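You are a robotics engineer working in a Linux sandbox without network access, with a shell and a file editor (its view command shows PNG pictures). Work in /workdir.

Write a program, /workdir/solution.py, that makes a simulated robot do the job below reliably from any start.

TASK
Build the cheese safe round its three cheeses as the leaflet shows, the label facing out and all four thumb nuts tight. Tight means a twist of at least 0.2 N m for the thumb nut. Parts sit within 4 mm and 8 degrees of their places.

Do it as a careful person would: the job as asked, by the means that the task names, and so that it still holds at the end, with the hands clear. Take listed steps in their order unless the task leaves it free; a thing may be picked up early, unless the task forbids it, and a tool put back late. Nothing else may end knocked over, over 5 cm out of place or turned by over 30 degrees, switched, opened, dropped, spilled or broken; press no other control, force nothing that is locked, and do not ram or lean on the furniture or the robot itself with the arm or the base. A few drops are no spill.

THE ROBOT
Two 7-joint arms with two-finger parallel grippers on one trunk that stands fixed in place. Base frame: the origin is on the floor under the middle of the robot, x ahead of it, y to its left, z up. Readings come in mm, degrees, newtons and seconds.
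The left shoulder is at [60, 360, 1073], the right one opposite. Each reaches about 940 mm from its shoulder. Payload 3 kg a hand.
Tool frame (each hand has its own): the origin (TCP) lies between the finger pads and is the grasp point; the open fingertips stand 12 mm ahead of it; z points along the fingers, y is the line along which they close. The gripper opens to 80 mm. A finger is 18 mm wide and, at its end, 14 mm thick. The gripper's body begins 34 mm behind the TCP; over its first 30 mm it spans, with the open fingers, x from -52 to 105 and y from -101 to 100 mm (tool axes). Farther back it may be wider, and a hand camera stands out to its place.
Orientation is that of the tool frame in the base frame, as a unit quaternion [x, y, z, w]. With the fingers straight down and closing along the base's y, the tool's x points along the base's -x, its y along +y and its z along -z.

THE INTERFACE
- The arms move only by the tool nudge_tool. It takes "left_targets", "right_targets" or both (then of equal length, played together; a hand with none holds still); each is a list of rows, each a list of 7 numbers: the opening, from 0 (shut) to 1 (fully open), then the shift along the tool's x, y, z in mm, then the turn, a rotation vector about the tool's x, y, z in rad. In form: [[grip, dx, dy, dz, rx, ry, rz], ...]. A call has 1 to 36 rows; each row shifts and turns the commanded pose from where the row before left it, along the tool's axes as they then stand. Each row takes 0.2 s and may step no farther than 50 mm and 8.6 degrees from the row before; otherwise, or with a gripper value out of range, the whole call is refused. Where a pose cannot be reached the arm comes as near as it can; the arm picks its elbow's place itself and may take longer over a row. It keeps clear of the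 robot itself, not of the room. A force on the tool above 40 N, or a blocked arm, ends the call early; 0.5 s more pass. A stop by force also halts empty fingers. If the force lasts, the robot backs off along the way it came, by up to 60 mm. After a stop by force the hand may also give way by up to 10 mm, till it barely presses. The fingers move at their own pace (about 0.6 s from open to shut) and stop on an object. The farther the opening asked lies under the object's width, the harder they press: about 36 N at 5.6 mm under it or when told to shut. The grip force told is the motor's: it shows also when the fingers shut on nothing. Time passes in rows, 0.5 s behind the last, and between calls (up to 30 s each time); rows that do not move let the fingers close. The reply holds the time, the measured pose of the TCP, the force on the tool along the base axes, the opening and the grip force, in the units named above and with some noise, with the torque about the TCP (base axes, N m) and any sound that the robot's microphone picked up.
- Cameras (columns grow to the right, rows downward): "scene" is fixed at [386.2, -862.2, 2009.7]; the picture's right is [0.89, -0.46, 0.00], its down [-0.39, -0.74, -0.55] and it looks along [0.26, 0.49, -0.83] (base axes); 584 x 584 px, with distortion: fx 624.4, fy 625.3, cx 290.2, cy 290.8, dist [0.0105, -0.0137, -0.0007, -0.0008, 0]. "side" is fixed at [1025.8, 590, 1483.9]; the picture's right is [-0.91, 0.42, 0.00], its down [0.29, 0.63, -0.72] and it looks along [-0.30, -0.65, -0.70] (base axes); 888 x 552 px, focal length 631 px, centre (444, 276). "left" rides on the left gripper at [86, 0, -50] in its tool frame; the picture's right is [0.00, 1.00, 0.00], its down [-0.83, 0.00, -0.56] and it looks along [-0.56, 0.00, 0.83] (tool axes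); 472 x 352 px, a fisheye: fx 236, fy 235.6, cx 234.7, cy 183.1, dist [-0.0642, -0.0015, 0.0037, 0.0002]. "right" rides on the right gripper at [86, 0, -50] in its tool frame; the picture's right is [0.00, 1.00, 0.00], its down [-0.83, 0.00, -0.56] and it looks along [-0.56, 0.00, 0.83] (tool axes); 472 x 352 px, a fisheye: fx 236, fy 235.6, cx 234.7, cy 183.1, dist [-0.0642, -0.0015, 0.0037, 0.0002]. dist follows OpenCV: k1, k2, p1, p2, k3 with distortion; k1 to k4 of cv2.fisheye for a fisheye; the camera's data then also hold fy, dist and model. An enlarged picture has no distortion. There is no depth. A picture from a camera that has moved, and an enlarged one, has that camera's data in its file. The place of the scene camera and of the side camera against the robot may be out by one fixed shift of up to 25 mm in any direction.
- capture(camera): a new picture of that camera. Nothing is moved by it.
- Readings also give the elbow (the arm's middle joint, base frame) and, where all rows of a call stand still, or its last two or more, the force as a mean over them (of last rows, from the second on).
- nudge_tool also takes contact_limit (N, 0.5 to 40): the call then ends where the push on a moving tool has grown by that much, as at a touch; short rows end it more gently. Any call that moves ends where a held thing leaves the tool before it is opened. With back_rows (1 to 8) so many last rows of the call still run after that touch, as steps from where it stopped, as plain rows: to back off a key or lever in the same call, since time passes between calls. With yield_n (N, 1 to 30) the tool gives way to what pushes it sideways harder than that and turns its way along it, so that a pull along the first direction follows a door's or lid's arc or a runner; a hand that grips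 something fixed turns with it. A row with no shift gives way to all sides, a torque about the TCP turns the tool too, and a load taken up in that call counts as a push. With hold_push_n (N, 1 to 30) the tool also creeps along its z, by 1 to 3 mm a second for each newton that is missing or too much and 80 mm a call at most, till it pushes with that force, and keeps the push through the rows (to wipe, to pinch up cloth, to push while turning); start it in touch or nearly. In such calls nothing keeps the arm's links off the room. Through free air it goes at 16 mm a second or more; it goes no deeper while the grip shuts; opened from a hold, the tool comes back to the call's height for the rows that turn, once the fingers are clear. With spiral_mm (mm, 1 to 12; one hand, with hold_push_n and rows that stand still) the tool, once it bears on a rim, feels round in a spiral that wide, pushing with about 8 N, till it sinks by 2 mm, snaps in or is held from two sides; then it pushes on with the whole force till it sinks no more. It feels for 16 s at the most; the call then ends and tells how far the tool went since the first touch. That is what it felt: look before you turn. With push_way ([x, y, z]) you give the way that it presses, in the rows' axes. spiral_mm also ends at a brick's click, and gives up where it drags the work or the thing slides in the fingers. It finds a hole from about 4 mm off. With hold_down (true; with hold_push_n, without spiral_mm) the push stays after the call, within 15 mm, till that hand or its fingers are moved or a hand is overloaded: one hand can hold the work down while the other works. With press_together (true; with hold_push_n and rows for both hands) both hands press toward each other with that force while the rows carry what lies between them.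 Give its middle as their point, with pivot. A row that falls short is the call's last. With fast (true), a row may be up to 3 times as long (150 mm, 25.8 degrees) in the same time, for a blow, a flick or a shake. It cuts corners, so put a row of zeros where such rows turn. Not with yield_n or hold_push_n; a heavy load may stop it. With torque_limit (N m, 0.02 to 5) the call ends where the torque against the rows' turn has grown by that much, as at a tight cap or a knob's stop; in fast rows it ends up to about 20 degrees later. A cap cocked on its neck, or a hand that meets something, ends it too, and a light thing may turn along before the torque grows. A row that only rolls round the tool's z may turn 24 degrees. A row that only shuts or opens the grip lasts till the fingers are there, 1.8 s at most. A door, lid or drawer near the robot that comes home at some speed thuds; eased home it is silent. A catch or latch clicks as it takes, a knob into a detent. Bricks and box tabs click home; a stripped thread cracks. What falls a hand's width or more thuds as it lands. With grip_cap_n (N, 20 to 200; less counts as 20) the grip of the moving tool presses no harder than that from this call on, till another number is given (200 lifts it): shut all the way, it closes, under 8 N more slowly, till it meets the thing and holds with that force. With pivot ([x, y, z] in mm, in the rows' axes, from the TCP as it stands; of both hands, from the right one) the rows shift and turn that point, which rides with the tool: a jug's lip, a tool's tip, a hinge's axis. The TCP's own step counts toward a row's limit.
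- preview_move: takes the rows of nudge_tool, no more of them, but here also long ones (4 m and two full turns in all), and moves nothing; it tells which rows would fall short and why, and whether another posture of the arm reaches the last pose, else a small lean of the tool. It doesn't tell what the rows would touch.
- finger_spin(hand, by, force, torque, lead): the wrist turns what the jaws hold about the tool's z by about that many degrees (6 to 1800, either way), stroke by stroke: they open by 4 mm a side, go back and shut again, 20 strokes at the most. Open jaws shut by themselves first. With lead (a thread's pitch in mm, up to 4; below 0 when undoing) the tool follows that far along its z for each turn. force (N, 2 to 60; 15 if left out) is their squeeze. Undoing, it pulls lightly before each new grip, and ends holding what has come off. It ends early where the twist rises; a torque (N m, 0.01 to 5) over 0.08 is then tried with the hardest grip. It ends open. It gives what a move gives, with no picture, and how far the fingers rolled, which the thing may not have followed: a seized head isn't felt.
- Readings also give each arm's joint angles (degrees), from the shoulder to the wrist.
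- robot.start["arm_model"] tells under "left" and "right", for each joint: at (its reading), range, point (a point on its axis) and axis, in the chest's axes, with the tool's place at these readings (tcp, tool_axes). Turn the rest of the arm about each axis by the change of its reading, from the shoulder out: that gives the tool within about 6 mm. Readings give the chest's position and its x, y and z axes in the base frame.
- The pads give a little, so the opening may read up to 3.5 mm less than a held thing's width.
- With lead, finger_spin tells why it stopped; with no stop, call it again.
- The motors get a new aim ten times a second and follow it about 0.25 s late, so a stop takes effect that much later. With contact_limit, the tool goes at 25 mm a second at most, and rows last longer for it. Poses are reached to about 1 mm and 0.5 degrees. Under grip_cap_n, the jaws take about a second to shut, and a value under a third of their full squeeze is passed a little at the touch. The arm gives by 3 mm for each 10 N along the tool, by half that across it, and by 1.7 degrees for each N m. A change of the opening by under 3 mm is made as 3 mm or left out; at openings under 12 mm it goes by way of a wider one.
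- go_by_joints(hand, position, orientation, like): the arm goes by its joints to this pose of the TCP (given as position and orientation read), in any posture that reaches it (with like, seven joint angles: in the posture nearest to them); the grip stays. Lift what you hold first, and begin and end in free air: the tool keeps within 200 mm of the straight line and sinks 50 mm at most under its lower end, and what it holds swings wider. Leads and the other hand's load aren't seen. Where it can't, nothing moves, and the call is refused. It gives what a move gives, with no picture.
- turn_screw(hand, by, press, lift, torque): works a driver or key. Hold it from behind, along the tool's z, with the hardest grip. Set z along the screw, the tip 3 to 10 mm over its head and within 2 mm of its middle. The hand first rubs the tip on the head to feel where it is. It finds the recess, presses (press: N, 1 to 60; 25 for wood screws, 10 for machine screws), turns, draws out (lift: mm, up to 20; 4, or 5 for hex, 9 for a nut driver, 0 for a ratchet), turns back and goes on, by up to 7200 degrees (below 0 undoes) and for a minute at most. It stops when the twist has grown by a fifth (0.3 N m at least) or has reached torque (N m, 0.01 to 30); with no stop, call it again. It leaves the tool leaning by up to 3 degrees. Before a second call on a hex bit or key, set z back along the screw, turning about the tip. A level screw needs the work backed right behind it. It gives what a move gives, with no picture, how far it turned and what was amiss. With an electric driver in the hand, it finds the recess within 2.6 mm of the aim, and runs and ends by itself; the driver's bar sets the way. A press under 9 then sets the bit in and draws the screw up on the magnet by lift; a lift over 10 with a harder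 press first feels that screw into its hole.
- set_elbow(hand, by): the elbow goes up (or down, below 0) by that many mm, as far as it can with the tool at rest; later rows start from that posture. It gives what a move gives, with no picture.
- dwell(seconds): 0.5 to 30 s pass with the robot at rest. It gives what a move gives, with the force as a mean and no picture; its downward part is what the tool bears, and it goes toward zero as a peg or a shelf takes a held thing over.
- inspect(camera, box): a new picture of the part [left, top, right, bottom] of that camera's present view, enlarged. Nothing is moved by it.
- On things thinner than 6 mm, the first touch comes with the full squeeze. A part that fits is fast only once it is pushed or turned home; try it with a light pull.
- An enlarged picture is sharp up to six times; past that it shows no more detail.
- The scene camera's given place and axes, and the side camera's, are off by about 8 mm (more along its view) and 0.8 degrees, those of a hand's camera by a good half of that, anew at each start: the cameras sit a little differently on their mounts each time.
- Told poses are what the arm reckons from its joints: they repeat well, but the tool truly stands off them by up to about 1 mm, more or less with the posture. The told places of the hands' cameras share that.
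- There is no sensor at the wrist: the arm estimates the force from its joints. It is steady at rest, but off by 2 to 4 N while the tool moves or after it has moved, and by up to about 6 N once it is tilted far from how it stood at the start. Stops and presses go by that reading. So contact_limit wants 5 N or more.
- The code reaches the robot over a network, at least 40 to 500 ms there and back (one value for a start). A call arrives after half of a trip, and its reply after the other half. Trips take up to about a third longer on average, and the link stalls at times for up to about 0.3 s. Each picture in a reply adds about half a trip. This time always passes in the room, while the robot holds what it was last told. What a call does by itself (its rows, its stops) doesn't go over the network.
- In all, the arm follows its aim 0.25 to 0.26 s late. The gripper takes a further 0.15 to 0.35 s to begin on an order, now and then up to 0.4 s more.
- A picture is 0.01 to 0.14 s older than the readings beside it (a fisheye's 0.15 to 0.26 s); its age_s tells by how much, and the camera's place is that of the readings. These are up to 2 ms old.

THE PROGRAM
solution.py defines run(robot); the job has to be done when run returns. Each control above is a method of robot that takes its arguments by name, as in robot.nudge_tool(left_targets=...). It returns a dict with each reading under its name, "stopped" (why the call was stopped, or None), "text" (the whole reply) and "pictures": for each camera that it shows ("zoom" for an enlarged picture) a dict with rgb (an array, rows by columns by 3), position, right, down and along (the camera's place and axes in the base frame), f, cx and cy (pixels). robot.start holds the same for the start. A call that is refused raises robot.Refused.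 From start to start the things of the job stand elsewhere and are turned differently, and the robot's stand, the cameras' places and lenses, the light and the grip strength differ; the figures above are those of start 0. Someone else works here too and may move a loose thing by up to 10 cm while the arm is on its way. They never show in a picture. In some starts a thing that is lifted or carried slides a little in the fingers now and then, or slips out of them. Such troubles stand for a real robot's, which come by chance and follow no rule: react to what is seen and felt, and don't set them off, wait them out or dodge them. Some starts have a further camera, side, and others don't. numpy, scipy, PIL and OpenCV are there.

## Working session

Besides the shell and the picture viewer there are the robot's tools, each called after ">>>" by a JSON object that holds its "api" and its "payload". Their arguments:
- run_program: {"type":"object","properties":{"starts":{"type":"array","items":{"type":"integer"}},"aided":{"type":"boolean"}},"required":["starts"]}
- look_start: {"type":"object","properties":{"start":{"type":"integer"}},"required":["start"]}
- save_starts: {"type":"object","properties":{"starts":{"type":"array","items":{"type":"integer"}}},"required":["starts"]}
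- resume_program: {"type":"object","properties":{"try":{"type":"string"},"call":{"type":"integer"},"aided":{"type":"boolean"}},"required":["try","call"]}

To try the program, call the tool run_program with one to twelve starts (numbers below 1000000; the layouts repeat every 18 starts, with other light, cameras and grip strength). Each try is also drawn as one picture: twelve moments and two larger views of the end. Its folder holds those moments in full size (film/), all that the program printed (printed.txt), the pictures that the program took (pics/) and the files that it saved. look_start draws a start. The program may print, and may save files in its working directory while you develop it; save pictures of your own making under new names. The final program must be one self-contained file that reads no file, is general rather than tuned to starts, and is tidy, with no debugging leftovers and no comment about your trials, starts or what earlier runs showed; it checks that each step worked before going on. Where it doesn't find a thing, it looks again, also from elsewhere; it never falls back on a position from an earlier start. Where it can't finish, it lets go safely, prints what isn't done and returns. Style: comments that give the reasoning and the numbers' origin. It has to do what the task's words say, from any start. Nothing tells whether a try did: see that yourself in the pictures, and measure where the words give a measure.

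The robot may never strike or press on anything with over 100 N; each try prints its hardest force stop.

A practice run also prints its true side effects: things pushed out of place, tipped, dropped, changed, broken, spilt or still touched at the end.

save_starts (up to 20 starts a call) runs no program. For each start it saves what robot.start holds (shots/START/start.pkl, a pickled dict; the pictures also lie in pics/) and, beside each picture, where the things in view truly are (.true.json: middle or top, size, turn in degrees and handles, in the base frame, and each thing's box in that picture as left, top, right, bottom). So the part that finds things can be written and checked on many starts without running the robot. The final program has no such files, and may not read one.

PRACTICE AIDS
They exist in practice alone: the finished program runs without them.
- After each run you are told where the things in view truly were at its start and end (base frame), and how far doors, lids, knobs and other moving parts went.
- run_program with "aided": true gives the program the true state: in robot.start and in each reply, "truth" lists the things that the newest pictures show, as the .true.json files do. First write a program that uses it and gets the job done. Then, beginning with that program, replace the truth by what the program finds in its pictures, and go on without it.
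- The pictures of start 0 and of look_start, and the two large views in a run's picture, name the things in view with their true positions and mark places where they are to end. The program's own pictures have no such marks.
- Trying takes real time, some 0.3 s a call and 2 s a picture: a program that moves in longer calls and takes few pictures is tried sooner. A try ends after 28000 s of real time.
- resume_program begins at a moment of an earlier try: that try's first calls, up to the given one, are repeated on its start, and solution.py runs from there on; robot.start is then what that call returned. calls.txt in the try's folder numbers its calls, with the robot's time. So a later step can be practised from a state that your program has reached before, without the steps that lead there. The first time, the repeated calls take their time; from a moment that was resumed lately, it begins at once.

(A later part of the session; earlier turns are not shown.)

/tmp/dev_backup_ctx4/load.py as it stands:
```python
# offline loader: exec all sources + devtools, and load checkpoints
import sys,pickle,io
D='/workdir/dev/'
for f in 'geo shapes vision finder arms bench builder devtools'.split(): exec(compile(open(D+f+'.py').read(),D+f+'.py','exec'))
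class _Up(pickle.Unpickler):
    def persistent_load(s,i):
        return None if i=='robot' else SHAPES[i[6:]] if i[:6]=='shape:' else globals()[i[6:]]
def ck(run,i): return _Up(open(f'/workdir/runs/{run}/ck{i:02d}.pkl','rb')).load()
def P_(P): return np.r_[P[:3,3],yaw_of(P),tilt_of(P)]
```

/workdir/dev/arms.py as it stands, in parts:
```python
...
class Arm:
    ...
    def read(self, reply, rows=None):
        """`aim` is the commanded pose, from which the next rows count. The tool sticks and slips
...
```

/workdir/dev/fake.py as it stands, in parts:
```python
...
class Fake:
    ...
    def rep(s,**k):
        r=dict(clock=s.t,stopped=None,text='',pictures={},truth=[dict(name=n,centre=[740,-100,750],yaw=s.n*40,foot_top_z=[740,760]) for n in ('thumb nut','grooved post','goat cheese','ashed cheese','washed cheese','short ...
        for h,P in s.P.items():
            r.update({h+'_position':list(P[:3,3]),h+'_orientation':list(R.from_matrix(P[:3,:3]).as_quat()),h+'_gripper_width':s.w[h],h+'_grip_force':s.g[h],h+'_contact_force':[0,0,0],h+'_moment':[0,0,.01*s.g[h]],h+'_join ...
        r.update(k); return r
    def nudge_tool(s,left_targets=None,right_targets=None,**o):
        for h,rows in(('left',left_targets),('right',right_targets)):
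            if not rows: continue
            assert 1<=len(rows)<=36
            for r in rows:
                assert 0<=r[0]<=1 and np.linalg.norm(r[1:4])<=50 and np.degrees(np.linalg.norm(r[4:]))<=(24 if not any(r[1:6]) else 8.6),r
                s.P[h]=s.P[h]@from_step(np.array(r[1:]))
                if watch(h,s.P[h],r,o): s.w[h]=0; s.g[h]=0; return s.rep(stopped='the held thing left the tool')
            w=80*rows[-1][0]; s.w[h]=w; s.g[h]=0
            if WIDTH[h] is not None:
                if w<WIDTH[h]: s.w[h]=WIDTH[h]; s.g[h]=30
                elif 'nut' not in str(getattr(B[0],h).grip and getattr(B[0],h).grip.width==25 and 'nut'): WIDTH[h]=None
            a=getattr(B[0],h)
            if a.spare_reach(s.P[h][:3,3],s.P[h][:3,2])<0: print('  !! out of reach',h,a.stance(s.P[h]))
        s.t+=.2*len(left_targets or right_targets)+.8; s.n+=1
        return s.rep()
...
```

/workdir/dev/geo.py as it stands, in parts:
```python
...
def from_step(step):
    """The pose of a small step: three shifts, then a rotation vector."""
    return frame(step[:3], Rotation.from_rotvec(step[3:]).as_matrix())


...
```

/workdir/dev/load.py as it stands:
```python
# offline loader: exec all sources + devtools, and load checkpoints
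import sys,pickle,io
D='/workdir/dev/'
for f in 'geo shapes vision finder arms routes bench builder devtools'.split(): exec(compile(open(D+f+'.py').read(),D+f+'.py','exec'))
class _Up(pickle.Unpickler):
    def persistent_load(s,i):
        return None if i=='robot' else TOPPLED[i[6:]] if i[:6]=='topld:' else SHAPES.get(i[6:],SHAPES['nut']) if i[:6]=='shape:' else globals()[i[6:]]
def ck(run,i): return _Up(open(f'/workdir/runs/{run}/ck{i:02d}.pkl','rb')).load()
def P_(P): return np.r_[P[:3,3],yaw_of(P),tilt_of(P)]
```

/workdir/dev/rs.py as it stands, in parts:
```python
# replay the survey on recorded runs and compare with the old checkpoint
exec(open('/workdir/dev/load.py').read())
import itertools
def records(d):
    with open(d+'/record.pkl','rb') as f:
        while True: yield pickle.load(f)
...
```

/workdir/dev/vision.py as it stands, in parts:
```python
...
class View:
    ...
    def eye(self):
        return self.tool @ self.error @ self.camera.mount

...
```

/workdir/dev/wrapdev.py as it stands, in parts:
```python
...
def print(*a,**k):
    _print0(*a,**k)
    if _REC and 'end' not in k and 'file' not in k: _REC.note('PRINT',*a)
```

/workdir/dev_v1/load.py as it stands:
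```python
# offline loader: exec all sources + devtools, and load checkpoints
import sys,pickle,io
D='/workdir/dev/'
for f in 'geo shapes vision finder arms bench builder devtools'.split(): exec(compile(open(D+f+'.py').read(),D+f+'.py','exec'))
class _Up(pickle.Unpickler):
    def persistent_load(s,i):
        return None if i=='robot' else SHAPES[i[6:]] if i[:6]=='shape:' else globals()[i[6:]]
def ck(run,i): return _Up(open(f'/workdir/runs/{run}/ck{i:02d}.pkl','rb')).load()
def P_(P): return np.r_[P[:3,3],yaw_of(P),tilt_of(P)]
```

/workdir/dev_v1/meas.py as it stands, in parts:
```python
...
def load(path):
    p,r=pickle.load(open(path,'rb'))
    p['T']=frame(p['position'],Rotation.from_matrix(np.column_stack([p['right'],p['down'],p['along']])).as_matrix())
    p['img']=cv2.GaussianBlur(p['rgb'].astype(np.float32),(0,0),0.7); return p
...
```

View /workdir/runs/016_start18/film.png

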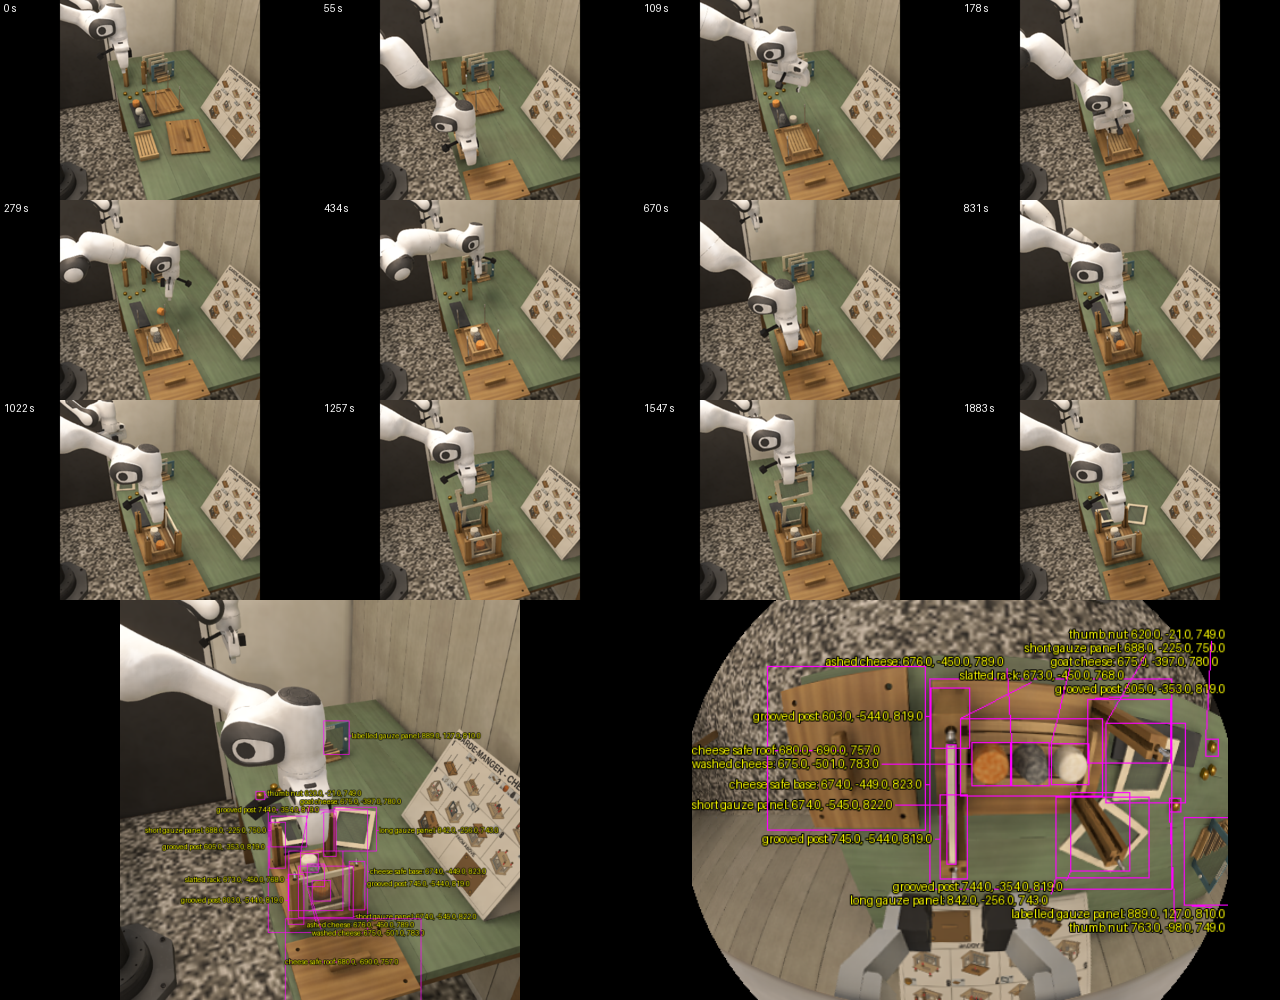

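```bash
cd /workdir; cat > dev/ik.py <<'E'
import numpy as np, pickle
from scipy.spatial.transform import Rotation as _R
class IK:
    def __init__(s,m,chest=(0,0,1073)):
        s.q0=np.radians(m['at']); s.rng=np.radians(m['range']); s.p=np.array(m['point'])+chest; s.a=np.array(m['axis'],float); s.a/=np.linalg.norm(s.a,axis=1)[:,None]
        s.T=np.eye(4); u,_,v=np.linalg.svd(np.array(m['tool_axes']).T); s.T[:3,:3]=u@v; s.T[:3,3]=np.array(m['tcp'])+chest
    def fk(s,q):
        M=np.eye(4); P=[];A=[]
        Rs=_R.from_rotvec(s.a*(q-s.q0)[:,None]).as_matrix()
        for i in range(7):
            P.append(M[:3,:3]@s.p[i]+M[:3,3]); A.append(M[:3,:3]@s.a[i])
            E=np.eye(4); E[:3,:3]=Rs[i]; E[:3,3]=s.p[i]-Rs[i]@s.p[i]; M=M@E
        T=M@s.T; A=np.array(A); P=np.array(P)
        return T,np.vstack([np.cross(A,T[:3,3]-P).T/1000,A.T]),P
    def solve(s,q,G,w=np.ones(7),k=0,qn=None,damp=1e-4,it=30):
        for i in range(it):
            T,J,_=s.fk(q); e=np.r_[(G[:3,3]-T[:3,3])/1000,_R.from_matrix(G[:3,:3]@T[:3,:3].T).as_rotvec()]
            if np.abs(e).max()<2e-4 and i: break
            Jw=J*w; Ji=w[:,None]*Jw.T@np.linalg.inv(Jw@Jw.T+damp*np.eye(6)); d=Ji@e
            if k and i==0: d=d+(np.eye(7)-Ji@J)@(k*(qn-q))
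            d*=min(1,.3/max(np.abs(d).max(),1e-9)); q=np.clip(q+d,*s.rng.T)
        return q,np.abs(e).max()
E
cat > /tmp/k.py <<'E'
exec(open('/workdir/dev/load.py').read()); exec(open('/workdir/dev/ik.py').read())
def records(d):
    with open(d+'/record.pkl','rb') as f:
        while True:
            try: yield pickle.load(f)
            except EOFError: return
D_=[]
for run in ['016_start24','016_start25','016_start20','016_start18']:
    last=None
    for i,(n,kw,r) in enumerate(records('/workdir/runs/'+run)):
        if i==0: M={h:r['arm_model'][h] for h in('left','right')}
        if isinstance(r,str) or 'left_joint angles' not in r: continue
        if n=='nudge_tool' and not r.get('stopped') and not any('reach' in k for k in r):
            for h in M:
                rows=kw.get(h+'_targets')
                if rows and len(rows)>6 and np.abs(np.subtract(r[h+'_joint angles'],last[h+'_joint angles'])[:6]).max()>12: D_.append((run,i,h,M[h],last[h+'_joint angles'],rows,r[h+'_joint angles']))
        last={k:v for k,v in r.items() if 'joint' in k}
pickle.dump(D_,open('/tmp/ikdata.pkl','wb')); print(len(D_))
for run,i,h,m,q0,rows,q1 in D_:
    if h=='left' and (q0[5]<25 or q1[5]<25 or abs(q1[4])>45):
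        ik=IK(m); q=np.radians(q0); G=ik.fk(q)[0]
        for row in rows:
            G=G@from_step(np.array(row[1:])); q,e=ik.solve(q,G)
        print(run[4:],i,len(rows),np.round(q0).astype(int),'->',np.round(q1).astype(int),'model',np.degrees(q).round().astype(int))
E
python3 /tmp/k.py
```

```text
564
start24 223 9 [  9  11 -21 113   4  57 -14] -> [ 54  41 -46 127   5 -14  37] model [ 53  41 -46 127   1 -14  41]
start24 249 29 [   2   73   35   48 -165  -34   96] -> [ -50   52   63  112 -117   46   99] model [ -47   48   59  112 -115   43  101]
start24 253 8 [ -51   49   63  118 -118   47  104] -> [-81  48  86 110 -50  75  22] model [-81  46  85 110 -48  73  20]
start25 232 12 [-10  10  -1 113   0  57 -11] -> [ 29  30 -22 131  -2 -24  16] model [ 29  31 -22 131  -3 -24  17]
start25 238 36 [ 24  34 -18 124  -4 -20  17] -> [ -8  87  71  57 -37  47 -64] model [ -9  92  79  56 -47  51 -61]
start25 270 8 [-13   8   2 110   0  62 -10] -> [ 25  30 -17 119 -24  -3  37] model [ 24  30 -16 119 -27  -2  39]
start25 276 30 [ 20  34 -12 113 -22   0  34] -> [ -6  82  65  56 -39  53 -59] model [ -7  84  69  56 -43  54 -58]
start25 308 9 [-13   8   2 110   0  62 -11] -> [ 30  31 -19 116 -31   1  48] model [ 29  31 -18 116 -34   1  50]
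start25 314 29 [ 25  35 -13 110 -29   2  44] -> [ -7  83  67  57 -41  53 -58] model [ -8  84  69  57 -44  54 -57]
start25 345 10 [-13   8   2 110   0  62 -11] -> [ 63  44 -52 117 -47 -14  82] model [ 64  44 -53 116 -53 -15  90]
start25 351 18 [ 54  44 -44 110 -46 -10  79] -> [ -6  80  60  59 -19  44 -70] model [ 30  86 -43  22 -98 -33  95]
start20 293 12 [ -5  11  -6 113   1  57 -12] -> [-31  44  40 111  26  -9 -61] model [-30  44  41 111  31  -9 -65]
start20 299 36 [-20  45  31 103  28  -5 -56] -> [ -2  75  50  59  -5  43 -76] model [ -1  75  49  59  -5  43 -76]
start20 329 20 [-32  11  22 114  -5  56  -7] -> [-12  37  23 110 -21   2  -2] model [-12  37  22 110 -20   2  -2]
start20 335 31 [ -9  41  21 103 -20   5  -1] -> [ -5  78  59  58 -31  50 -61] model [ -6  79  61  57 -33  51 -61]
start20 367 8 [-12   8   2 110   0  62 -11] -> [-10  37  20 108   7   4 -29] model [-10  37  20 108   8   4 -30]
start20 373 29 [ -7  42  17 100   6   7 -28] -> [  2  70  41  58  -7  47 -70] model [  2  70  42  59  -7  47 -71]
start20 402 10 [-23  10  13 114  -3  57  -9] -> [ -3  35  18 122  -7 -20 -10] model [ -3  34  17 122  -8 -19  -9]
start20 408 19 [  4  38  12 114  -2 -16  -9] -> [ -8  85  67  58 -30  46 -66] model [ -7  85  67  57 -32  46 -65]
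start18 472 27 [  2  10 -13 114   3  56 -12] -> [ 39  40 -32 118   2 -14  27] model [ 40  40 -33 118   0 -14  30]
start18 478 36 [ 34  43 -30 110   2 -10  27] -> [  44   71  -41   55   91   68 -102] model [ 35  80 -34  38 -91 -33  76]
start18 489 24 [  44   65  -42   62   89   70 -104] -> [ 59  49 -86 109  51  75 -43] model [ 60  47 -86 110  49  74 -42]
start18 510 9 [-12   8   1 110   0  62 -10] -> [ 24  38 -16 103 -24   8  45] model [ 23  38 -15 103 -26   8  47]
start18 520 7 [ 61  24 -47 133 -29  -2  60] -> [ 38  23 -24  98  10  61  52] model [ 36  23 -22  98   9  61  53]
start18 595 23 [ -31   43   58  108  -45   55 -120] -> [   7   72   44  122 -133  127   68] model [129  99 -56 126 -13  29  46]
start18 600 23 [   3   65   44  125 -134  122   65] -> [-14  90  76  73 -51  42 -50] model [-15  98  86  72 -66  48 -46]
start18 631 10 [-13   8   2 110   0  62 -10] -> [ 26  40 -14  98 -27  12  52] model [ 25  41 -13  97 -29  13  53]
start18 637 28 [ 23  45 -12  90 -25  15  49] -> [ -6  76  61  70 -37  42 -51] model [ -7  77  62  70 -39  43 -50]
```

```bash
cd /workdir; dev/lg 016_start18 12 14 190 | sed 's/; the commanded.*//; s/stopped nudge_tool//' | grep -v "make_out wide" | cut -c1-175 | head -130
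```

```text
[471 824] ===== 12 long panel
[472 830] play l7 [756.9 268.4 892.6 188.78 -44.95 -0.09] w19.1 g0.1 F[-0.6 2.3 -0.6] r27 [ 629.9 -540.2 1019.5 179.77 0.12 -0.23] w39.1 g0.1 F[ 0.1 -0.3 1.2] 
[473 830] fit long panel sup 0.85 d [ 3.57 0.96 -0.25 0.05 -0.05 0.49] at [866.11 287.21 747.74 9.42 0.07]
[474 832] play l1 [768.9 270.9 884.4 189.51 -45.45 0.13] w19.1 g0.1 F[-1.6 1.5 0.4] 
[475 834] play l8 [792.3 275.1 860.2 189.18 -44.86 -0.31] w19.1 g0.1 F[-1.1 1.2 -0.1] CL7 
[476 835] play l1 [792.3 275. 860.3 189.25 -44.96 -0.15] w6.4 g39.8 F[-1.1 1.1 0.7] 
[477 837] play l8 [792. 275.4 892.4 189.17 -44.82 -0.31] w5.8 g40.4 F[-0.5 1.2 -1.7] CL10 
[479 848] play l37 [779.4 -65.7 864.1 89.63 -44.9 -0.68] w5.8 g39.3 F[-1.9 1.3 1. ] 
[480 851] play r9 [ 753.6 -251.8 940.7 204.96 -0.17 0.27] w19.1 g0.1 F[ 0.3 -0.6 1.7] 
[482 854] play r10 [ 779.7 -184.9 910.8 270. -0.08 0.57] w19.1 g0.0 F[ 0.2 -1.3 0. ] 
[483 854] fit long panel sup 0.78 d [ -5.48 0.13 -10.72 0.1 0.34 0.06] at [ 780.7 -134.91 740.75 -89.82 0.68]
[484 856] play r1 [ 779.1 -180.3 881.2 270.49 -0.08 0.73] w19.1 g0.1 F[ 0.5 -0.9 0. ] 
[485 858] play r7 [ 779.4 -180.3 854.9 270.16 -0.4 0.73] w19.1 g0.2 F[ 0.1 -0.4 0.8] CL7 
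[486 859] play r1 [ 780.3 -180.4 855.4 270.16 -0.4 0.73] w6.4 g39.6 F[-0.3 -0.6 1.7] 
[487 861] play l1 [779.4 -65.6 863.9 89.68 -44.82 -0.57] w18.6 g0.1 F[-0.4 0.2 -2.1] 
[488 862] play l2 [779.8 -34.2 895.3 90.14 -44.9 -0.29] w18.6 g0.2 F[ 0.1 -0.3 -1.6] 
[489 867] play r24 [ 788.1 -493. 1034.7 270.16 -0. 0. ] w6.4 g39.9 F[-0.3 0.3 -0.3] l14 [ 642.4 470.5 1020.4 179.77 0. -0.23] w18.6 g0.1 F[-0.2 0.8 -0.8] 
[490 867] fit long panel right sup 0.95 d [-0. -0.39 0. -0.05 0. -0.11] at [-44.68 0.39 114.96 -0.05 0.05 0.11]
[490 867] endface foot 14.49999999999996 [-0. 0. -0.3 -0. -0.22 0. ] at [ 0.22 0.38 -0.37 -0.05 -0.17 0.11]
[491 867] fit base sup 0.82 d [ 0.54 0.47 0.39 -0.05 -0.11 -0.18] at [ 674.21 -449.24 740.39 -89.86 0.12]
[492 867] fit post top sup 0.99 d [-0.17 0.26 -0.19 -0.01 -0. 0.16] at [ 744.17 -544.24 884.19 90.3 0.01]
[493 867] fit post top sup 1.00 d [-0.28 -0.87 -0.05 -0.01 0. 0.19] at [ 744.25 -353.2 884.34 -179.67 0.01]
[494 870] play r5 [ 744.3 -498.6 1005.3 270.16 -3. -0.08] w6.4 g40.0 F[0.4 0.7 1.5] 
[495 872] play r7 [ 744.3 -499. 996.9 270.16 -3. -0.08] w6.4 g40.5 F[-0.3 0.1 1.5] CL6 
[496 872] moved 0.00
[497 873] play r2 [ 743.8 -500. 997.1 270.16 -2.51 -0.08] w6.4 g40.1 F[0. 0.6 0.9] CL6 
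[498 875] play r5 [ 744.7 -495.9 991.7 269.84 -0.49 0.16] w6.4 g40.0 F[0. 1.4 0.2] CL6 
[499 875] moved 0.00
[500 877] play r7 [ 745.1 -495.4 984.4 269.84 -0.16 -0. ] w6.4 g40.4 F[0.5 1. 0.5] CL6 
[501 877] moved 0.00
[502 883] play r23 [ 744.9 -493.9 878.8 270.32 0.49 0.16] w6.4 g40.2 F[0.9 0.7 0.3] CL7 
[503 884] play r5 [ 744.9 -494.6 875.4 270. -0.24 0.08] w6.4 g40.1 F[ 0.5 -0.2 3. ] CL6 
[504 885] play r1 [ 745. -494. 874.2 270. 0.32 0. ] w19.3 g0.0 F[1.5 0.5 0.9] 
[505 887] play r2 [ 744.8 -494. 919.4 270. 0.32 0. ] w19.3 g0.1 F[0.7 0.3 1.2] 
[506 889] play r9 [ 743.7 -448.4 945.3 330.57 0.05 0.25] w19.3 g0.0 F[ 0.3 -0.1 0.8] 
[507 889] fit long panel sup 0.68 d [-0.88 1.28 0.68 0.07 -0.08 -0.15] at [ 745.49 -448.18 761.06 -90.01 0.11]
[507 889] ===== 13 short panel
[508 894] play l2 [ 641.5 470.4 1019.9 179.77 0. -0.23] w18.6 g0.0 F[-0.8 0.4 -1.2] r20 [ 630.1 -540.1 1020. 179.89 -0. 0. ] w19.3 g0.0 F[-0.5 -0.9 0.3] 
[510 900] play l9 [792.3 220.7 900.2 188.66 -35.27 -0.01] w18.6 g0.2 F[-0.2 1.2 0.2] 
[511 900] fit short panel sup 0.81 d [ 3.4 0.42 -0.22 -0. -0.05 0.12] at [874.14 235.37 747.76 9. 0.05]
[512 901] play l1 [805.1 224.2 887.6 188.66 -35.27 -0.01] w18.6 g0.0 F[-0.2 1.1 0.6] 
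[513 903] play l7 [821.5 227.5 863.1 189.24 -35.06 -0.09] w18.6 g0.1 F[-1. 0.5 0.3] CL7 
[514 904] play l1 [821.5 227.4 863.2 189.15 -35.16 0.01] w6.4 g39.5 F[-0.8 0.5 0.1] 
[515 907] play l8 [821.4 226.6 894.9 189.24 -35.06 -0.09] w6.4 g39.9 F[-0.3 1.9 -1.9] CL10 
[516 910]  stopped in row 11 (left hand): the held thing left the tool
[516 910] play l31 [669. 192.6 879.1 189.55 -35.24 0.51] w0.0 g31.0 F[1.2 1.9 0.9] 
[516 910] PRINT Starting the step again: stopped in row 11 (left hand): the held thing left the tool
[517 911] play l2 [669.8 194.2 879.6 189.55 -35.24 0.51] w0.0 g30.9 F[1.7 2.1 0. ] r2 [ 630. -540.5 1019.3 180. -0. 0. ] w19.3 g0.1 F[ 0.2 -1.7 0.1] 
[518 912] play l1 [669.8 194.2 879.5 189.55 -35.24 0.51] w19.1 g0.1 F[1.5 2. 0.3] 
[519 913] play l2 [645. 189.9 916.1 189.55 -35.24 0.51] w19.1 g0.0 F[ 1.5 0.9 -1.3] 
[520 915] play l7 [ 685.8 169.4 1009.9 221.84 -0.11 0.04] w79.6 g0.0 F[-0.3 0. -2. ] 
[522 918] play l14 [ 695.7 245.1 1010.3 121.43 0.34 0.32] w79.6 g0.0 F[ 0.3 -0.9 0.3] 
[524 922] play l14 [ 769.3 221.1 1009.5 21.68 -0.23 0.04] w79.6 g0.0 F[-0.9 0.2 0.3] 
[526 931] play l4 [749.7 162. 914. 16.91 -0.02 -0.11] w79.6 g0.1 F[-0.6 -0.8 -0.2] 
[528 934] play l14 [679.3 193.3 915.3 116.66 -0.13 -0.22] w79.6 g0.1 F[ 1.1 -0.4 -0.5] 
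[530 938] play l15 [661.6 118.6 894.2 216.72 -0. 0. ] w79.6 g0.0 F[ 0.4 -0.6 -0.1] 
[531 938] make_out close short panel sup 0.68 middle [702.12 148.3 743.63] yaw 1 tilt 90 up [0. 1. 0.]
[532 949] play r15 [596.9 31.5 799.8 255.14 -0.09 0.07] w38.4 g0.0 F[ 0.3 -1.1 0.7] l10 [ 639.2 469.8 1020.6 180.11 -0.11 0.11] w79.6 g0.1 F[ 1.2 -0.7 -0.8] 
[533 949] fit nut sup 0.92 d [1.71 0.86 0.11 0. 0. 0. ] at [599.56 31.68 740.06 0. 0. ]
[534 950] play r1 [599.6 31.7 774.7 255.05 0.09 -0.07] w38.4 g0.0 F[ 0.8 -1. 0.9] 
[535 952] play r5 [599.5 32.3 754.9 255.05 0.09 -0.07] w38.4 g0.0 F[ 0.4 -0.4 0.8] CL7 
[536 953] play r1 [599.5 32.3 754.9 255.05 0.09 -0.07] w24.2 g40.0 F[ 0.4 -0.5 0.9] 
[537 954] play r1 [599.6 31.6 769.9 255.05 0.18 -0.14] w24.2 g40.2 F[ 0.3 -0.6 -0.6] 
[538 957] play r12 [760.3 -70.1 775.2 240. -0.36 0.07] w24.2 g39.9 F[ 0.6 0.1 -0.9] 
[539 957] hold nut sup 0.86 d(tool) [ 0. 0.32 -0.23 -0. -0. -0. ] at [ 0.56 0.32 14.62 -0. -0.09 -0. ]
[540 958] play r1 [760.5 -69.5 760.4 240. 0.27 0.24] w24.2 g40.3 F[1.2 0.1 0.6] 
[541 960] play r5 [760.8 -69.7 755. 240. 0.27 0.24] w24.2 g39.8 F[ 1.1 -0.7 2.5] CL7 
[542 961] play r1 [760.7 -69.6 754. 240. 0.34 -0.33] w38.2 g0.0 F[ 0.7 -1.3 1.4] 
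[543 962] play r2 [760.2 -69.6 799.5 240. 0.34 -0.33] w38.2 g0.0 F[ 0.2 -0.8 0.9] 
[544 962] fit nut sup 0.99 d [-1.29 0.18 0.09 -0. 0. 0. ] at [ 760.8 -68.97 740.09 -120. 0. ]
[545 967] play l19 [700.3 203.1 778.1 91.13 0.32 -0. ] w59.6 g0.0 F[-0.2 0.4 -0.8] r13 [ 628.2 -540.6 1017.9 179.65 -0.46 -0.35] w38.2 g0.1 F[-0.7 -1. 1.6] 
[546 970]  stopped in row 13 (left hand): the force on the tool passed its limit at 40 N (the readings are from after the
[546 970] play l16 [700.9 203.7 758.6 91.13 0.32 -0. ] w59.6 g0.0 F[-0.3 -0.5 0.2] CL7 
[546 970] PRINT Starting the step again: stopped in row 13 (left hand): the force on the tool passed its limit at 40 N (the readings are from after the stop)
[547 971] play l2 [701. 203.6 758.7 91.13 0.32 -0. ] w59.6 g0.1 F[-0.2 -0.3 0.3] r2 [ 628.2 -540.8 1017.8 179.65 -0.46 -0.35] w38.2 g0.0 F[-0.7 -1.1 1.5] 
[548 974] play l15 [701.3 203.5 828.7 91.13 0.32 -0. ] w59.6 g0.0 F[ 0.4 0.9 -1.8] CL12 
[549 977] play l11 [ 749.7 162.9 1009.3 16.55 0.08 -0.24] w79.6 g0.1 F[ 1.3 0.6 -1.5] 
[551 981] play l14 [ 679.3 192.7 1009.7 116.91 0.16 -0.04] w79.6 g0.0 F[ 2.2 -0.8 0.3] 
[553 985] play l14 [ 662.8 118. 1009.8 216.83 -0.11 0.04] w79.6 g0.0 F[-0.2 1. 0.4] 
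[555 991] play l4 [660.7 118.5 894.9 216.72 -0.11 0.04] w79.6 g0.2 F[-0.1 -0.5 1.5] 
[557 995] play l14 [679.6 192.9 894.3 116.4 0.13 0.22] w79.6 g0.0 F[ 0.6 -0.4 -1.5] 
[559 998] play l14 [749.4 163.6 894.3 16.55 -0.34 0.05] w79.6 g0.1 F[-0.8 -0.3 -0.3] 
[560 998] make_out close short panel sup 0.69 middle [702.26 148. 743.66] yaw 1 tilt 90 up [0. 1. 0.]
[561 1007] play l14 [701.5 202.2 778.2 91.46 -0.16 -0.16] w59.6 g0.1 F[-0.3 -0.2 0. ] 
[562 1010] STOP
[562 1010] play l16 [701.7 202.2 758.4 91.3 0.16 -0. ] w59.6 g0.1 F[-1. 0. 1.7] CL7 
[563 1014] play l17 [629.1 179.4 758.5 51.08 0.1 -0.05] w59.1 g0.0 F[ 4.7 -0.3 8.2] {'hold_push_n': 10} 
[564 1015] play l2 [626.6 180.1 792.7 51.08 0.1 -0.05] w59.6 g0.0 F[ 0.3 -0.9 -2.6] 
[565 1016] play l2 [626.7 180.1 793.2 51.08 0.1 -0.05] w59.6 g0.0 F[ 0.7 -0.7 -2.1] r2 [ 628.2 -540.7 1017.8 179.65 -0.46 -0.35] w38.2 g0.0 F[-0.8 -0.7 1.4] 
[566 1018] play l6 [ 642.7 147.7 1009.7 12.29 -0.1 0.13] w79.6 g0.1 F[ 0.6 0.3 -0.4] 
[568 1022] play l14 [ 575.2 183.9 1009.4 112.75 -0.13 -0.22] w79.6 g0.0 F[ 1.7 -0.7 -0.8] 
[570 1026] play l14 [ 551.7 109.8 1008.9 212.74 0.08 -0.14] w79.6 g0.0 F[ 0.1 0.3 -1.1] 
[572 1034] play l4 [581.8 108.3 894.2 213.24 -0.08 0.14] w79.6 g0.1 F[-1.6 -1. 0.5] 
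[574 1037] play l14 [604.1 182.3 894. 113. -0.03 0.25] w79.6 g0.0 F[-0.9 -1.1 -0.7] 
[576 1041] play l14 [671.5 146.8 895.4 13.33 0.14 0.21] w79.6 g0.1 F[ 0.5 -0.3 -1.5] 
[577 1041] make_out close short panel sup 0.66 middle [623.79 135.77 743.57] yaw 169 tilt 90 up [-0. 1. 0.]
[578 1050] play l10 [635.1 189.2 778.5 78.72 -0.18 0.15] w59.6 g0.1 F[ 0. -1. -0.3] 
[579 1053] STOP
[579 1053] play l16 [635.2 189.4 758.7 78.55 -0.16 -0.02] w59.6 g0.2 F[-0.8 -0.1 1.1] CL7 
[580 1055] play l7 [614.9 181.1 758.4 58.92 0.26 -0.01] w59.1 g0.2 F[4.7 0.4 8.8] {'hold_push_n': 10} 
[581 1056] play l2 [611.9 181.5 792.4 58.92 0.06 0.1 ] w59.6 g0.1 F[-0.1 0.2 -0.6] 
[582 1057] play l2 [612.2 181.5 792.8 58.92 0.16 0.04] w59.6 g0.1 F[-0.5 -0.1 -0.4] r2 [ 628.2 -540.7 1017.8 179.65 -0.46 -0.35] w38.2 g0.0 F[-0.6 0.1 1. ] 
[583 1059] play l7 [ 634.5 144.9 1010.1 11.48 0.23 -0.02] w79.6 g0.0 F[ 0.6 -0.8 -0.1] 
[585 1063] play l14 [ 567.7 180.7 1009.8 111.76 -0.19 -0.13] w79.6 g0.1 F[ 1.2 -1. 0.5] 
[587 1066] play l14 [ 544. 107.6 1009.9 211.91 0.19 -0.17] w79.6 g0.0 F[ 0.4 1. -0.8] 
[589 1074] play l4 [556.1 108.8 894.9 212.27 -0.08 0.14] w79.6 g0.1 F[ 0.4 -0.9 -0.1] 
[591 1077] play l14 [581. 181.5 894.9 112.43 -0.03 -0.16] w79.6 g0.1 F[ 0.1 -0.5 0. ] 
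[593 1081] play l14 [647. 146. 895.1 12.06 -0.11 0.01] w79.6 g0.1 F[-0.6 0.8 -0.3] 
[594 1081] make_out close short panel sup 0.61 middle [598.71 134.64 743.35] yaw 162 tilt 90 up [-0. 1. 0.]
[595 1092] play l23 [488.7 77.3 742.9 117.07 -0.11 -90.45] w29.7 g0.1 F[-1.7 3.2 0.4] 
[596 1093] play l1 [505.2 86.3 742.5 117.11 0.18 -89.98] w29.7 g0.0 F[-1.4 2.1 1.2] 
[597 1095] play l7 [528.1 98. 743.4 117.11 0.18 -89.98] w29.7 g0.0 F[-2.3 3.5 0.3] CL7 
[598 1096] play l1 [528. 98.1 743.2 117.18 -0.08 -90.33] w6.4 g39.8 F[-2.9 3.6 0.9] 
[599 1099] play l8 [527.7 97.9 776. 117.18 -0.08 -90.33] w6.4 g40.5 F[ 1. 3.3 -1. ] CL10 
[600 1104] play l23 [ 720. -104.6 868.2 89.94 -44.9 0.5 ] w6.4 g40.3 F[-0.3 -0.5 -1.7] 
[601 1106] play r8 [ 694.2 -245. 939.9 204.6 0.25 0.06] w19.1 g0.0 F[ 0.2 -0.2 0.1] 
[603 1109] play r10 [ 719. -180.8 910.2 269.52 0.33 -0.65] w19.1 g0.0 F[-0.3 -0.2 -0.7] 
[604 1109] fit short panel sup 0.79 d [-1.49 1.34 -0.51 0.16 0.22 0.25] at [ 720.21 -159.28 749.66 -90.16 0.23]
[605 1111] play r1 [ 720.7 -179.7 888.8 269.84 -0.32 -0.16] w19.1 g0.0 F[-0.4 -0.6 -0.2] 
[606 1112] play r6 [ 721. -179.5 865.1 269.84 -0.24 -0.08] w19.1 g0.0 F[-1.3 -0.5 0.5] CL7 
[607 1114] play r1 [ 720.8 -179.5 865.1 269.84 -0.24 -0.08] w6.4 g40.1 F[-2.3 -0.7 0.5] 
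[608 1115] play l1 [ 720.4 -104.1 868.1 89.96 -44.87 0.34] w30.4 g0.0 F[ 0.5 -0.7 -3. ] 
[609 1116] play l3 [719.7 -72.5 899.5 90.07 -44.9 0.38] w30.4 g0.1 F[-0.5 -2. -1.3] 
[610 1124] play r35 [ 654.9 -588.6 1037.1 180.46 0.11 -0. ] w6.4 g40.2 F[-0.8 0.4 -0.1] l14 [ 639.2 469.7 1019.7 180.23 0.12 0.23] w30.4 g0.0 F[ 1.2 -0.9 -0.7] 
[611 1124] fit short panel right sup 0.95 d [-0. -0.44 0. -0.07 0. -0.05] at [-19.73 0.44 115.53 -0.07 0.14 0.05]
[611 1124] endface foot 14.39999999999996 [ 0. 0. -0.5 0. -0.07 -0. ] at [-0.01 0.32 -0.02 -0.07 0.07 0.05]
[612 1124] fit base sup 0.80 d [-0.03 -1. 0.54 -0.03 -0.07 0.03] at [ 673.21 -449.21 740.54 -89.83 0.08]
[613 1124] fit post top sup 1.00 d [ 0.12 0.45 0.04 -0. -0. -0.17] at [ 603.61 -543.97 884.58 -0. 0. ]
[614 1124] fit post top sup 1.00 d [-0.19 -1.05 -0.02 -0.01 0.01 -0.03] at [ 744.54 -544.19 884.52 90.14 0.01]
[615 1127] play r5 [ 646.4 -543.9 1007.6 179.78 -4.93 0.11] w6.4 g39.8 F[-0.2 -0.3 -0.5] 
```

```bash
cd /workdir; dev/lg 016_start18 14 15 190 | sed 's/; the commanded.*//; s/stopped nudge_tool//; s/ F\[[^]]*\]//g' | cut -c1-150 | sed -n '16,85p'; ls runs/016_start18/ov | awk '$0>"0640" && $0<"0690"' | tr '\n' ' '
```

```text
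[645 1180] play l1 [ 720.1 -106.1 864.2 90.13 -34.72 -0.13] w18.6 g0.1 
[646 1181] play l3 [719.8 -80.2 900.6 90.13 -34.72 -0.13] w18.6 g0.0 
[647 1185]  stopped in row 15 (right hand): the held thing left the tool
[647 1185] play r20 [ 657.4 -301.6 939.4 184.59 -0.11 0.12] w0.0 g27.7 l14 [ 641.8 469.9 1020.1 179.77 0.23 -0.23] w18.6 g0.1 
[647 1185] PRINT Starting the step again: stopped in row 15 (right hand): the held thing left the tool
[648 1186] play l2 [ 641.7 470.3 1020.1 179.77 0.23 -0.23] w18.6 g0.2 r2 [ 657.6 -301.2 939.9 184.7 -0.11 0.12] w0.0 g28.1 
[649 1187] play r1 [ 657.5 -301.2 939.9 184.7 -0.11 0.12] w19.1 g0.1 
[650 1188] play r3 [ 657.1 -301.2 984.8 184.7 -0.11 0.12] w19.1 g0.0 
[651 1191] play r8 [ 644.6 -261.6 1009.4 130.35 0.06 0.15] w80.0 g0.1 
[653 1194] play r14 [ 645.8 -338.5 1009.4 230.57 0.1 -0.05] w80.0 g0.1 
[655 1198] play r14 [ 721. -324.8 1009.8 330.82 0.14 -0.08] w80.0 g0.1 
[656 1198] make_out wide short panel sup 0.42 middle [ 761.84 -421.71 801.87] yaw 90 tilt 0 up [-0. 0. 1.]
[657 1206] play r5 [ 799.8 -454. 930.7 320.01 -0.01 0.36] w80.0 g0.2 
[659 1209] play r14 [ 723.8 -453.4 932.8 219.73 -0.22 0.08] w80.0 g0.1 
[661 1213] play r14 [ 736.9 -378.2 932.4 119.84 0.1 0.06] w80.0 g0.2 
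[662 1213] make_out close short panel sup 0.59 middle [ 744.88 -427.73 821.87] yaw 90 tilt 0 up [-0. -0. 1.]
[663 1222] play l2 [ 640.7 469.7 1019.5 179.77 0.23 -0.23] w18.6 g0.0 r9 [ 629.9 -540.3 1021.5 180.34 -0. 0. ] w80.0 g0.0 
[665 1227] play r13 [ 744.7 -448.5 919.8 269.6 0.32 0. ] w18.9 g0.1 l2 [ 640.7 469.9 1019.9 180. -0. 0.11] w18.6 g0.0 
[666 1227] fit short panel sup 0.80 d [20.49 0.03 -0.01 0. 0. -0.13] at [ 745.05 -448.25 760.36 -90.14 0. ]
[667 1229] play r2 [ 745. -468.7 919.8 270. -0.24 0.08] w18.9 g0.1 
[668 1229] fit short panel sup 0.81 d [17.96 0.29 -0.01 0. 0. 0.1 ] at [ 745.3 -466.21 760.35 -90.05 0. ]
[669 1230] play r2 [ 745. -486. 920.4 270. -0.16 0.16] w18.9 g0.0 
[670 1230] fit short panel sup 0.89 d [ 2.18 -0.44 -0. 0. -0. -0.01] at [ 744.85 -468.39 760.35 -90.06 0. ]
[671 1231] play r1 [ 744.7 -488.3 901.1 270. 0.24 -0.41] w18.9 g0.1 
[672 1233] play r7 [ 744.3 -488.4 875.1 270. -0.08 0.08] w18.9 g0.0 CL7 
[673 1234] play r1 [ 744.3 -488.3 875.3 270. -0.08 0.08] w6.4 g40.0 
[674 1242] play r33 [ 745. -488.6 1035.5 270. -0.08 0.08] w6.4 g39.9 CL10 
[675 1245] play r16 [ 653.8 -308.5 1035.3 180.11 0. 0.11] w6.4 g40.6 
[676 1245] fit short panel right sup 0.73 d [ 0. 0.34 0. 0.31 -0. -0.03] at [-19.74 -0.34 114.98 0.31 0.08 0.03]
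[676 1245] endface foot 12.499999999999966 [ 0. 0. -6. 0. 3.83 0. ] at [ 0.09 0.3 -6.06 0.31 3.91 0.02]
[677 1245] fit base sup 0.81 d [-0.56 0.07 0.47 -0.15 -0.03 -0.02] at [ 673.27 -448.64 740.47 -89.85 0.16]
[678 1245] fit post top sup 0.99 d [-0.67 1.15 -0.11 -0. -0. 0.01] at [ 604.16 -353.15 884.36 -89.83 0. ]
[679 1245] fit post top sup 1.00 d [-0.15 -0.03 -0.05 -0. 0.01 3.47] at [ 743.17 -353.43 884.43 -176.38 0.01]
[680 1248] play r5 [ 647.6 -353.9 1005.3 179.09 -9.52 0.15] w6.4 g40.0 
[681 1250] play r7 [ 647.4 -353.9 996.9 179.09 -9.53 0.15] w6.4 g40.1 CL6 
[682 1250] moved 3.00
[683 1253] play r11 [ 646.9 -353.5 1041.4 179.08 -8.49 0.05] w6.4 g39.8 CL12 
[684 1254] play r3 [ 653.4 -309.1 1029.3 179.89 -4.01 0.11] w6.4 g40.3 
[685 1254] fit short panel right sup 0.57 d [ 0.01 1.61 0.01 0.9 -0. -0.63] at [-12.02 -1.05 110.03 0.8 3.91 0.33]
[685 1254] endface foot 16.74999999999995 [ 0. 0. 13.2 0. -9.51 0. ] at [ 1.09 0.66 7.25 0.77 -5.6 0.4 ]
[686 1254] fit base sup 0.82 d [ 0.32 -0.01 0.38 0.01 -0.03 -0.01] at [ 673.26 -448.96 740.38 -89.86 0.04]
[687 1254] fit post top sup 0.99 d [-0.86 1.17 -0.1 -0. -0. -0. ] at [ 604.19 -353.27 884.29 -89.86 0. ]
[688 1254] fit post top sup 1.00 d [-0.09 -0.16 -0.09 -0. 0.01 3.13] at [ 743.12 -353.63 884.29 -176.73 0.01]
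[689 1257] play r5 [ 647.7 -353.8 1014.4 180.12 1.26 -0.35] w6.4 g39.9 
[690 1259] STOP
[690 1259] play r7 [ 647.5 -353.8 1012.2 180.12 0.8 -0.23] w6.4 g39.8 CL6 
[691 1262] play r11 [ 647.1 -353.7 1062.4 180.12 0.8 -0.23] w6.4 g40.4 CL12 
[692 1263] play r3 [ 654.7 -309.4 1042.8 180.84 5.84 -0.73] w6.4 g39.9 
[693 1263] fit short panel right sup 0.74 d [ 0. -0.46 0. -0.3 -0. 0.22] at [-30.04 -0.39 119.74 0.17 -5.6 0.28]
[693 1263] endface foot 16.74999999999995 [ 0. 0. 0.4 -0. -0.05 0. ] at [ 1.08 0.08 7.64 0.17 -5.65 0.28]
[694 1263] fit base sup 0.85 d [-0.37 0.19 0.24 -0.12 -0.06 -0.03] at [ 673.45 -448.59 740.24 -89.9 0.13]
[695 1263] fit post top sup 0.99 d [-0.7 1.06 -0.1 -0. -0. -0.09] at [ 604.33 -353.01 884.14 -89.99 0. ]
[696 1263] fit post top sup 1.00 d [-0.02 -0.03 -0.04 -0. 0.01 3.2 ] at [ 743.3 -353.43 884.2 -176.69 0.01]
[697 1266] play r5 [ 647.3 -352.4 1013.9 179.09 1.15 -0.33] w6.4 g39.6 
[698 1267] STOP
[698 1267] play r7 [ 647.6 -351.9 1012.1 179.2 0.69 0.35] w6.4 g40.4 CL6 
[699 1270] play r11 [ 647.3 -352. 1062. 179.2 1.15 0.12] w6.4 g40.2 CL12 
[700 1271] play r3 [ 655.3 -309.5 1043.3 180.13 5.84 -0.24] w6.4 g39.8 
[701 1271] fit short panel right sup 0.70 d [ 0. -0.04 -0. -0.02 -0. 0.03] at [-30.14 0. 120.11 -0.06 -5.65 0.07]
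[701 1271] endface foot 16.74999999999995 [ 0. 0. 0. 0. -0. 0.] at [ 1.08 -0.08 7.64 -0.06 -5.65 0.07]
[702 1271] fit base sup 0.79 d [ 0.24 0.21 0.48 -0.09 -0.04 0.07] at [ 673.66 -448.83 740.48 -89.82 0.1 ]
[703 1271] fit post top sup 0.99 d [-0.86 1.11 -0.12 -0. -0. -0.25] at [ 604.47 -353.18 884.35 -90.07 0. ]
[704 1271] fit post top sup 1.00 d [-0.23 -0.1 -0.02 -0.01 0.02 3.11] at [ 743.59 -353.51 884.45 -176.71 0.02]
[705 1274] play r5 [ 647.6 -353.7 1014.1 180.23 1.15 0.34] w6.4 g39.5 
[706 1276] STOP
[706 1276] play r7 [ 647.5 -353.6 1012.3 180.23 0.69 0.34] w6.4 g39.9 CL6 
[707 1278] play r11 [ 647.3 -353.7 1062.5 180.23 0.69 0.34] w6.4 g40.8 CL12 
[708 1280] play r3 [ 655.1 -309. 1042.7 180.25 5.84 -0.36] w6.4 g39.9 
[709 1280] fit short panel right sup 0.70 d [ 0. -0.53 -0. 0.01 -0. 0.49] at [-30.14 0.53 120.11 -0.03 -5.65 -0.42]
[709 1280] endface foot 16.74999999999995 [ 0. -0. -0. -0. -0. -0.] at [ 1.08 0.28 7.64 -0.03 -5.65 -0.42]
0641_short.jpg 0662_found_short.jpg 0666_short.jpg 0668_short.jpg 0670_short.jpg 0676_short.jpg 0677_base.jpg 0678_post.jpg 0679_post.jpg 0685_short.jpg 0686_base.jpg 0687_post.jpg 0688_post.jpg 
```

```bash
cd /workdir; f(){ dev/lg $1 $2 $3 190 | sed 's/; the commanded.*//; s/stopped nudge_tool//; s/ F\[[^]]*\]//g' | cut -c1-135; }; for r in 016_start18 016_start20 016_start25; do echo $r; f $r 0 99 | grep -B1 -E "left the tool$|make_out|PRINT" | grep -E "left the tool$|make_out|PRINT" | grep -v "PRINT.*left the tool" | awk '{ if ($0 ~ /grooves/) next; print }' | head -48; done
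```

```text
016_start18
[68 99]  stopped in row 11 (right hand): the held thing left the tool
[77 113] make_out wide goat cheese sup 0.96 middle [ 701.2 -275.72 754.86] yaw 3 tilt 0 up [0. 0. 1.]
[83 124] make_out close goat cheese sup 1.00 middle [ 701.1 -275.85 755.28] yaw 5 tilt 0 up [0. 0. 1.]
[90 138]  stopped in row 4 (right hand): the held thing left the tool
[99 151] make_out wide goat cheese sup 0.99 middle [ 698.88 -264.11 754.72] yaw -4 tilt 180 up [ 0. -0. -1.]
[105 162] make_out close goat cheese sup 0.99 middle [ 699.43 -263.84 755.32] yaw 2 tilt 0 up [-0. 0. 1.]
[145 218]  stopped in row 14 (right hand): the held thing left the tool
[154 232] make_out wide washed cheese sup 0.95 middle [ 701.9 -246.59 757.84] yaw 8 tilt 0 up [0. 0. 1.]
[160 244] make_out close washed cheese sup 1.00 middle [ 702.24 -246.44 757.93] yaw 1 tilt 180 up [ 0. -0. -1.]
[178 276] make_out wide washed cheese sup 0.90 middle [ 762. -233.57 760.38] yaw 29 tilt 81 up [-0. 0.99 0.16]
[184 287] make_out close washed cheese sup 0.86 middle [ 761.8 -233.39 761.49] yaw 29 tilt 83 up [0.03 0.99 0.12]
[202 320] make_out wide washed cheese sup 0.96 middle [ 767.47 -220.65 757.61] yaw -11 tilt 0 up [0. 0. 1.]
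[208 332] make_out close washed cheese sup 1.00 middle [ 767.33 -220.28 758. ] yaw -14 tilt 0 up [-0. -0. 1.]
[230 363] PRINT Starting the step again: the ashed cheese doesn't sit right.
[263 405]  stopped in row 15 (right hand): the held thing left the tool
[272 419] make_out wide post sup 0.83 middle [741.81 -66.71 804.5 ] yaw 78 tilt 0 up [ 0. -0. 1.]
[278 434] make_out close post sup 0.96 middle [741.93 -67.07 804.92] yaw 78 tilt 0 up [ 0. -0. 1.]
[314 498]  stopped in row 2 (right hand): the held thing left the tool
[323 513] make_out wide post sup 0.71 middle [660.42 99.1 804.61] yaw 28 tilt 0 up [ 0. -0. 1.]
[329 526] make_out close post sup 0.98 middle [660.66 99.04 804.94] yaw 30 tilt 0 up [ 0. -0. 1.]
[369 609]  stopped in row 29 (right hand): the held thing left the tool
[378 621] make_out wide post sup 0.72 middle [ 739.48 -192.98 804.48] yaw 43 tilt 0 up [ 0. -0. 1.]
[384 638] make_out close post sup 0.96 middle [ 739.01 -192.98 805.03] yaw 42 tilt 0 up [-0. 0. 1.]
[409 698] PRINT Starting the step again: the post doesn't go into its socket.
[446 761] make_out wide post sup 0.78 middle [651.74 118.07 804.44] yaw -151 tilt 0 up [ 0. -0. 1.]
[452 777] make_out close post sup 0.99 middle [651.9 118.05 804.82] yaw -151 tilt 0 up [-0. 0. 1.]
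[516 910]  stopped in row 11 (left hand): the held thing left the tool
[525 922] make_out wide short panel sup 0.83 middle [701.6 148.24 743.6 ] yaw 1 tilt 90 up [ 0. 1. -0.]
[531 938] make_out close short panel sup 0.68 middle [702.12 148.3 743.63] yaw 1 tilt 90 up [0. 1. 0.]
[546 970] PRINT Starting the step again: stopped in row 13 (left hand): the force on the tool passed its limit at 40 N (the readings ar
[554 985] make_out wide short panel sup 0.81 middle [701.64 148.47 743.67] yaw 1 tilt 90 up [0. 1. 0.]
[560 998] make_out close short panel sup 0.69 middle [702.26 148. 743.66] yaw 1 tilt 90 up [0. 1. 0.]
[571 1026] make_out wide short panel sup 0.79 middle [623.31 135.85 743.55] yaw 169 tilt 90 up [-0. 1. -0.]
[577 1041] make_out close short panel sup 0.66 middle [623.79 135.77 743.57] yaw 169 tilt 90 up [-0. 1. 0.]
[588 1066] make_out wide short panel sup 0.79 middle [598.75 135.11 743.6 ] yaw 162 tilt 90 up [-0. 1. -0.]
[594 1081] make_out close short panel sup 0.61 middle [598.71 134.64 743.35] yaw 162 tilt 90 up [-0. 1. 0.]
[647 1185]  stopped in row 15 (right hand): the held thing left the tool
[656 1198] make_out wide short panel sup 0.42 middle [ 761.84 -421.71 801.87] yaw 90 tilt 0 up [-0. 0. 1.]
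[662 1213] make_out close short panel sup 0.59 middle [ 744.88 -427.73 821.87] yaw 90 tilt 0 up [-0. -0. 1.]
[1259 1867] PRINT 
016_start20
[36 55] PRINT Starting the step again: the rack isn't where it was.
[43 66] make_out wide rack sup 0.74 middle [ 598.71 -449.61 754.19] yaw 99 tilt 0 up [-0. -0. 1.]
[49 78] make_out close rack sup 0.93 middle [ 598.9 -449.3 754.13] yaw 99 tilt 0 up [-0. -0. 1.]
[56 92]  stopped in row 8 (right hand): the held thing left the tool
[65 105] make_out wide rack sup 0.75 middle [ 679.03 -391.89 754.35] yaw 87 tilt 0 up [-0. -0. 1.]
[71 117] make_out close rack sup 0.91 middle [ 679.92 -391.8 754.26] yaw 88 tilt 0 up [-0. 0. 1.]
[252 418]  stopped in row 24 (right hand): the held thing left the tool
[261 430] make_out wide post sup 0.71 middle [ 799.98 -232.98 804.42] yaw -95 tilt 0 up [-0. -0. 1.]
[267 445] make_out close post sup 0.94 middle [ 800.12 -232.46 804.91] yaw -96 tilt 0 up [ 0. -0. 1.]
[507 900]  stopped in row 6 (right hand): the held thing left the tool
[516 914] make_out wide nut sup 0.95 middle [644.44 -4.35 748.83] yaw -11 tilt 0 up [-0. 0. 1.]
[522 926] make_out close nut sup 0.94 middle [644.93 -4.15 749.36] yaw -14 tilt 0 up [0. 0. 1.]
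[663 1321] PRINT DONE 1321
016_start25
[67 96]  stopped in row 7 (right hand): the held thing left the tool
[76 110] make_out wide goat cheese sup 0.92 middle [ 710.63 -196.99 755.06] yaw -0 tilt 0 up [-0. 0. 1.]
[82 121] make_out close goat cheese sup 0.96 middle [ 711.14 -197.29 755.41] yaw -2 tilt 0 up [0. 0. 1.]
[594 1179] PRINT A nut has come to its stop, but only 0.18 N m of its twist could be felt.
[601 1188] PRINT DONE 1188
```

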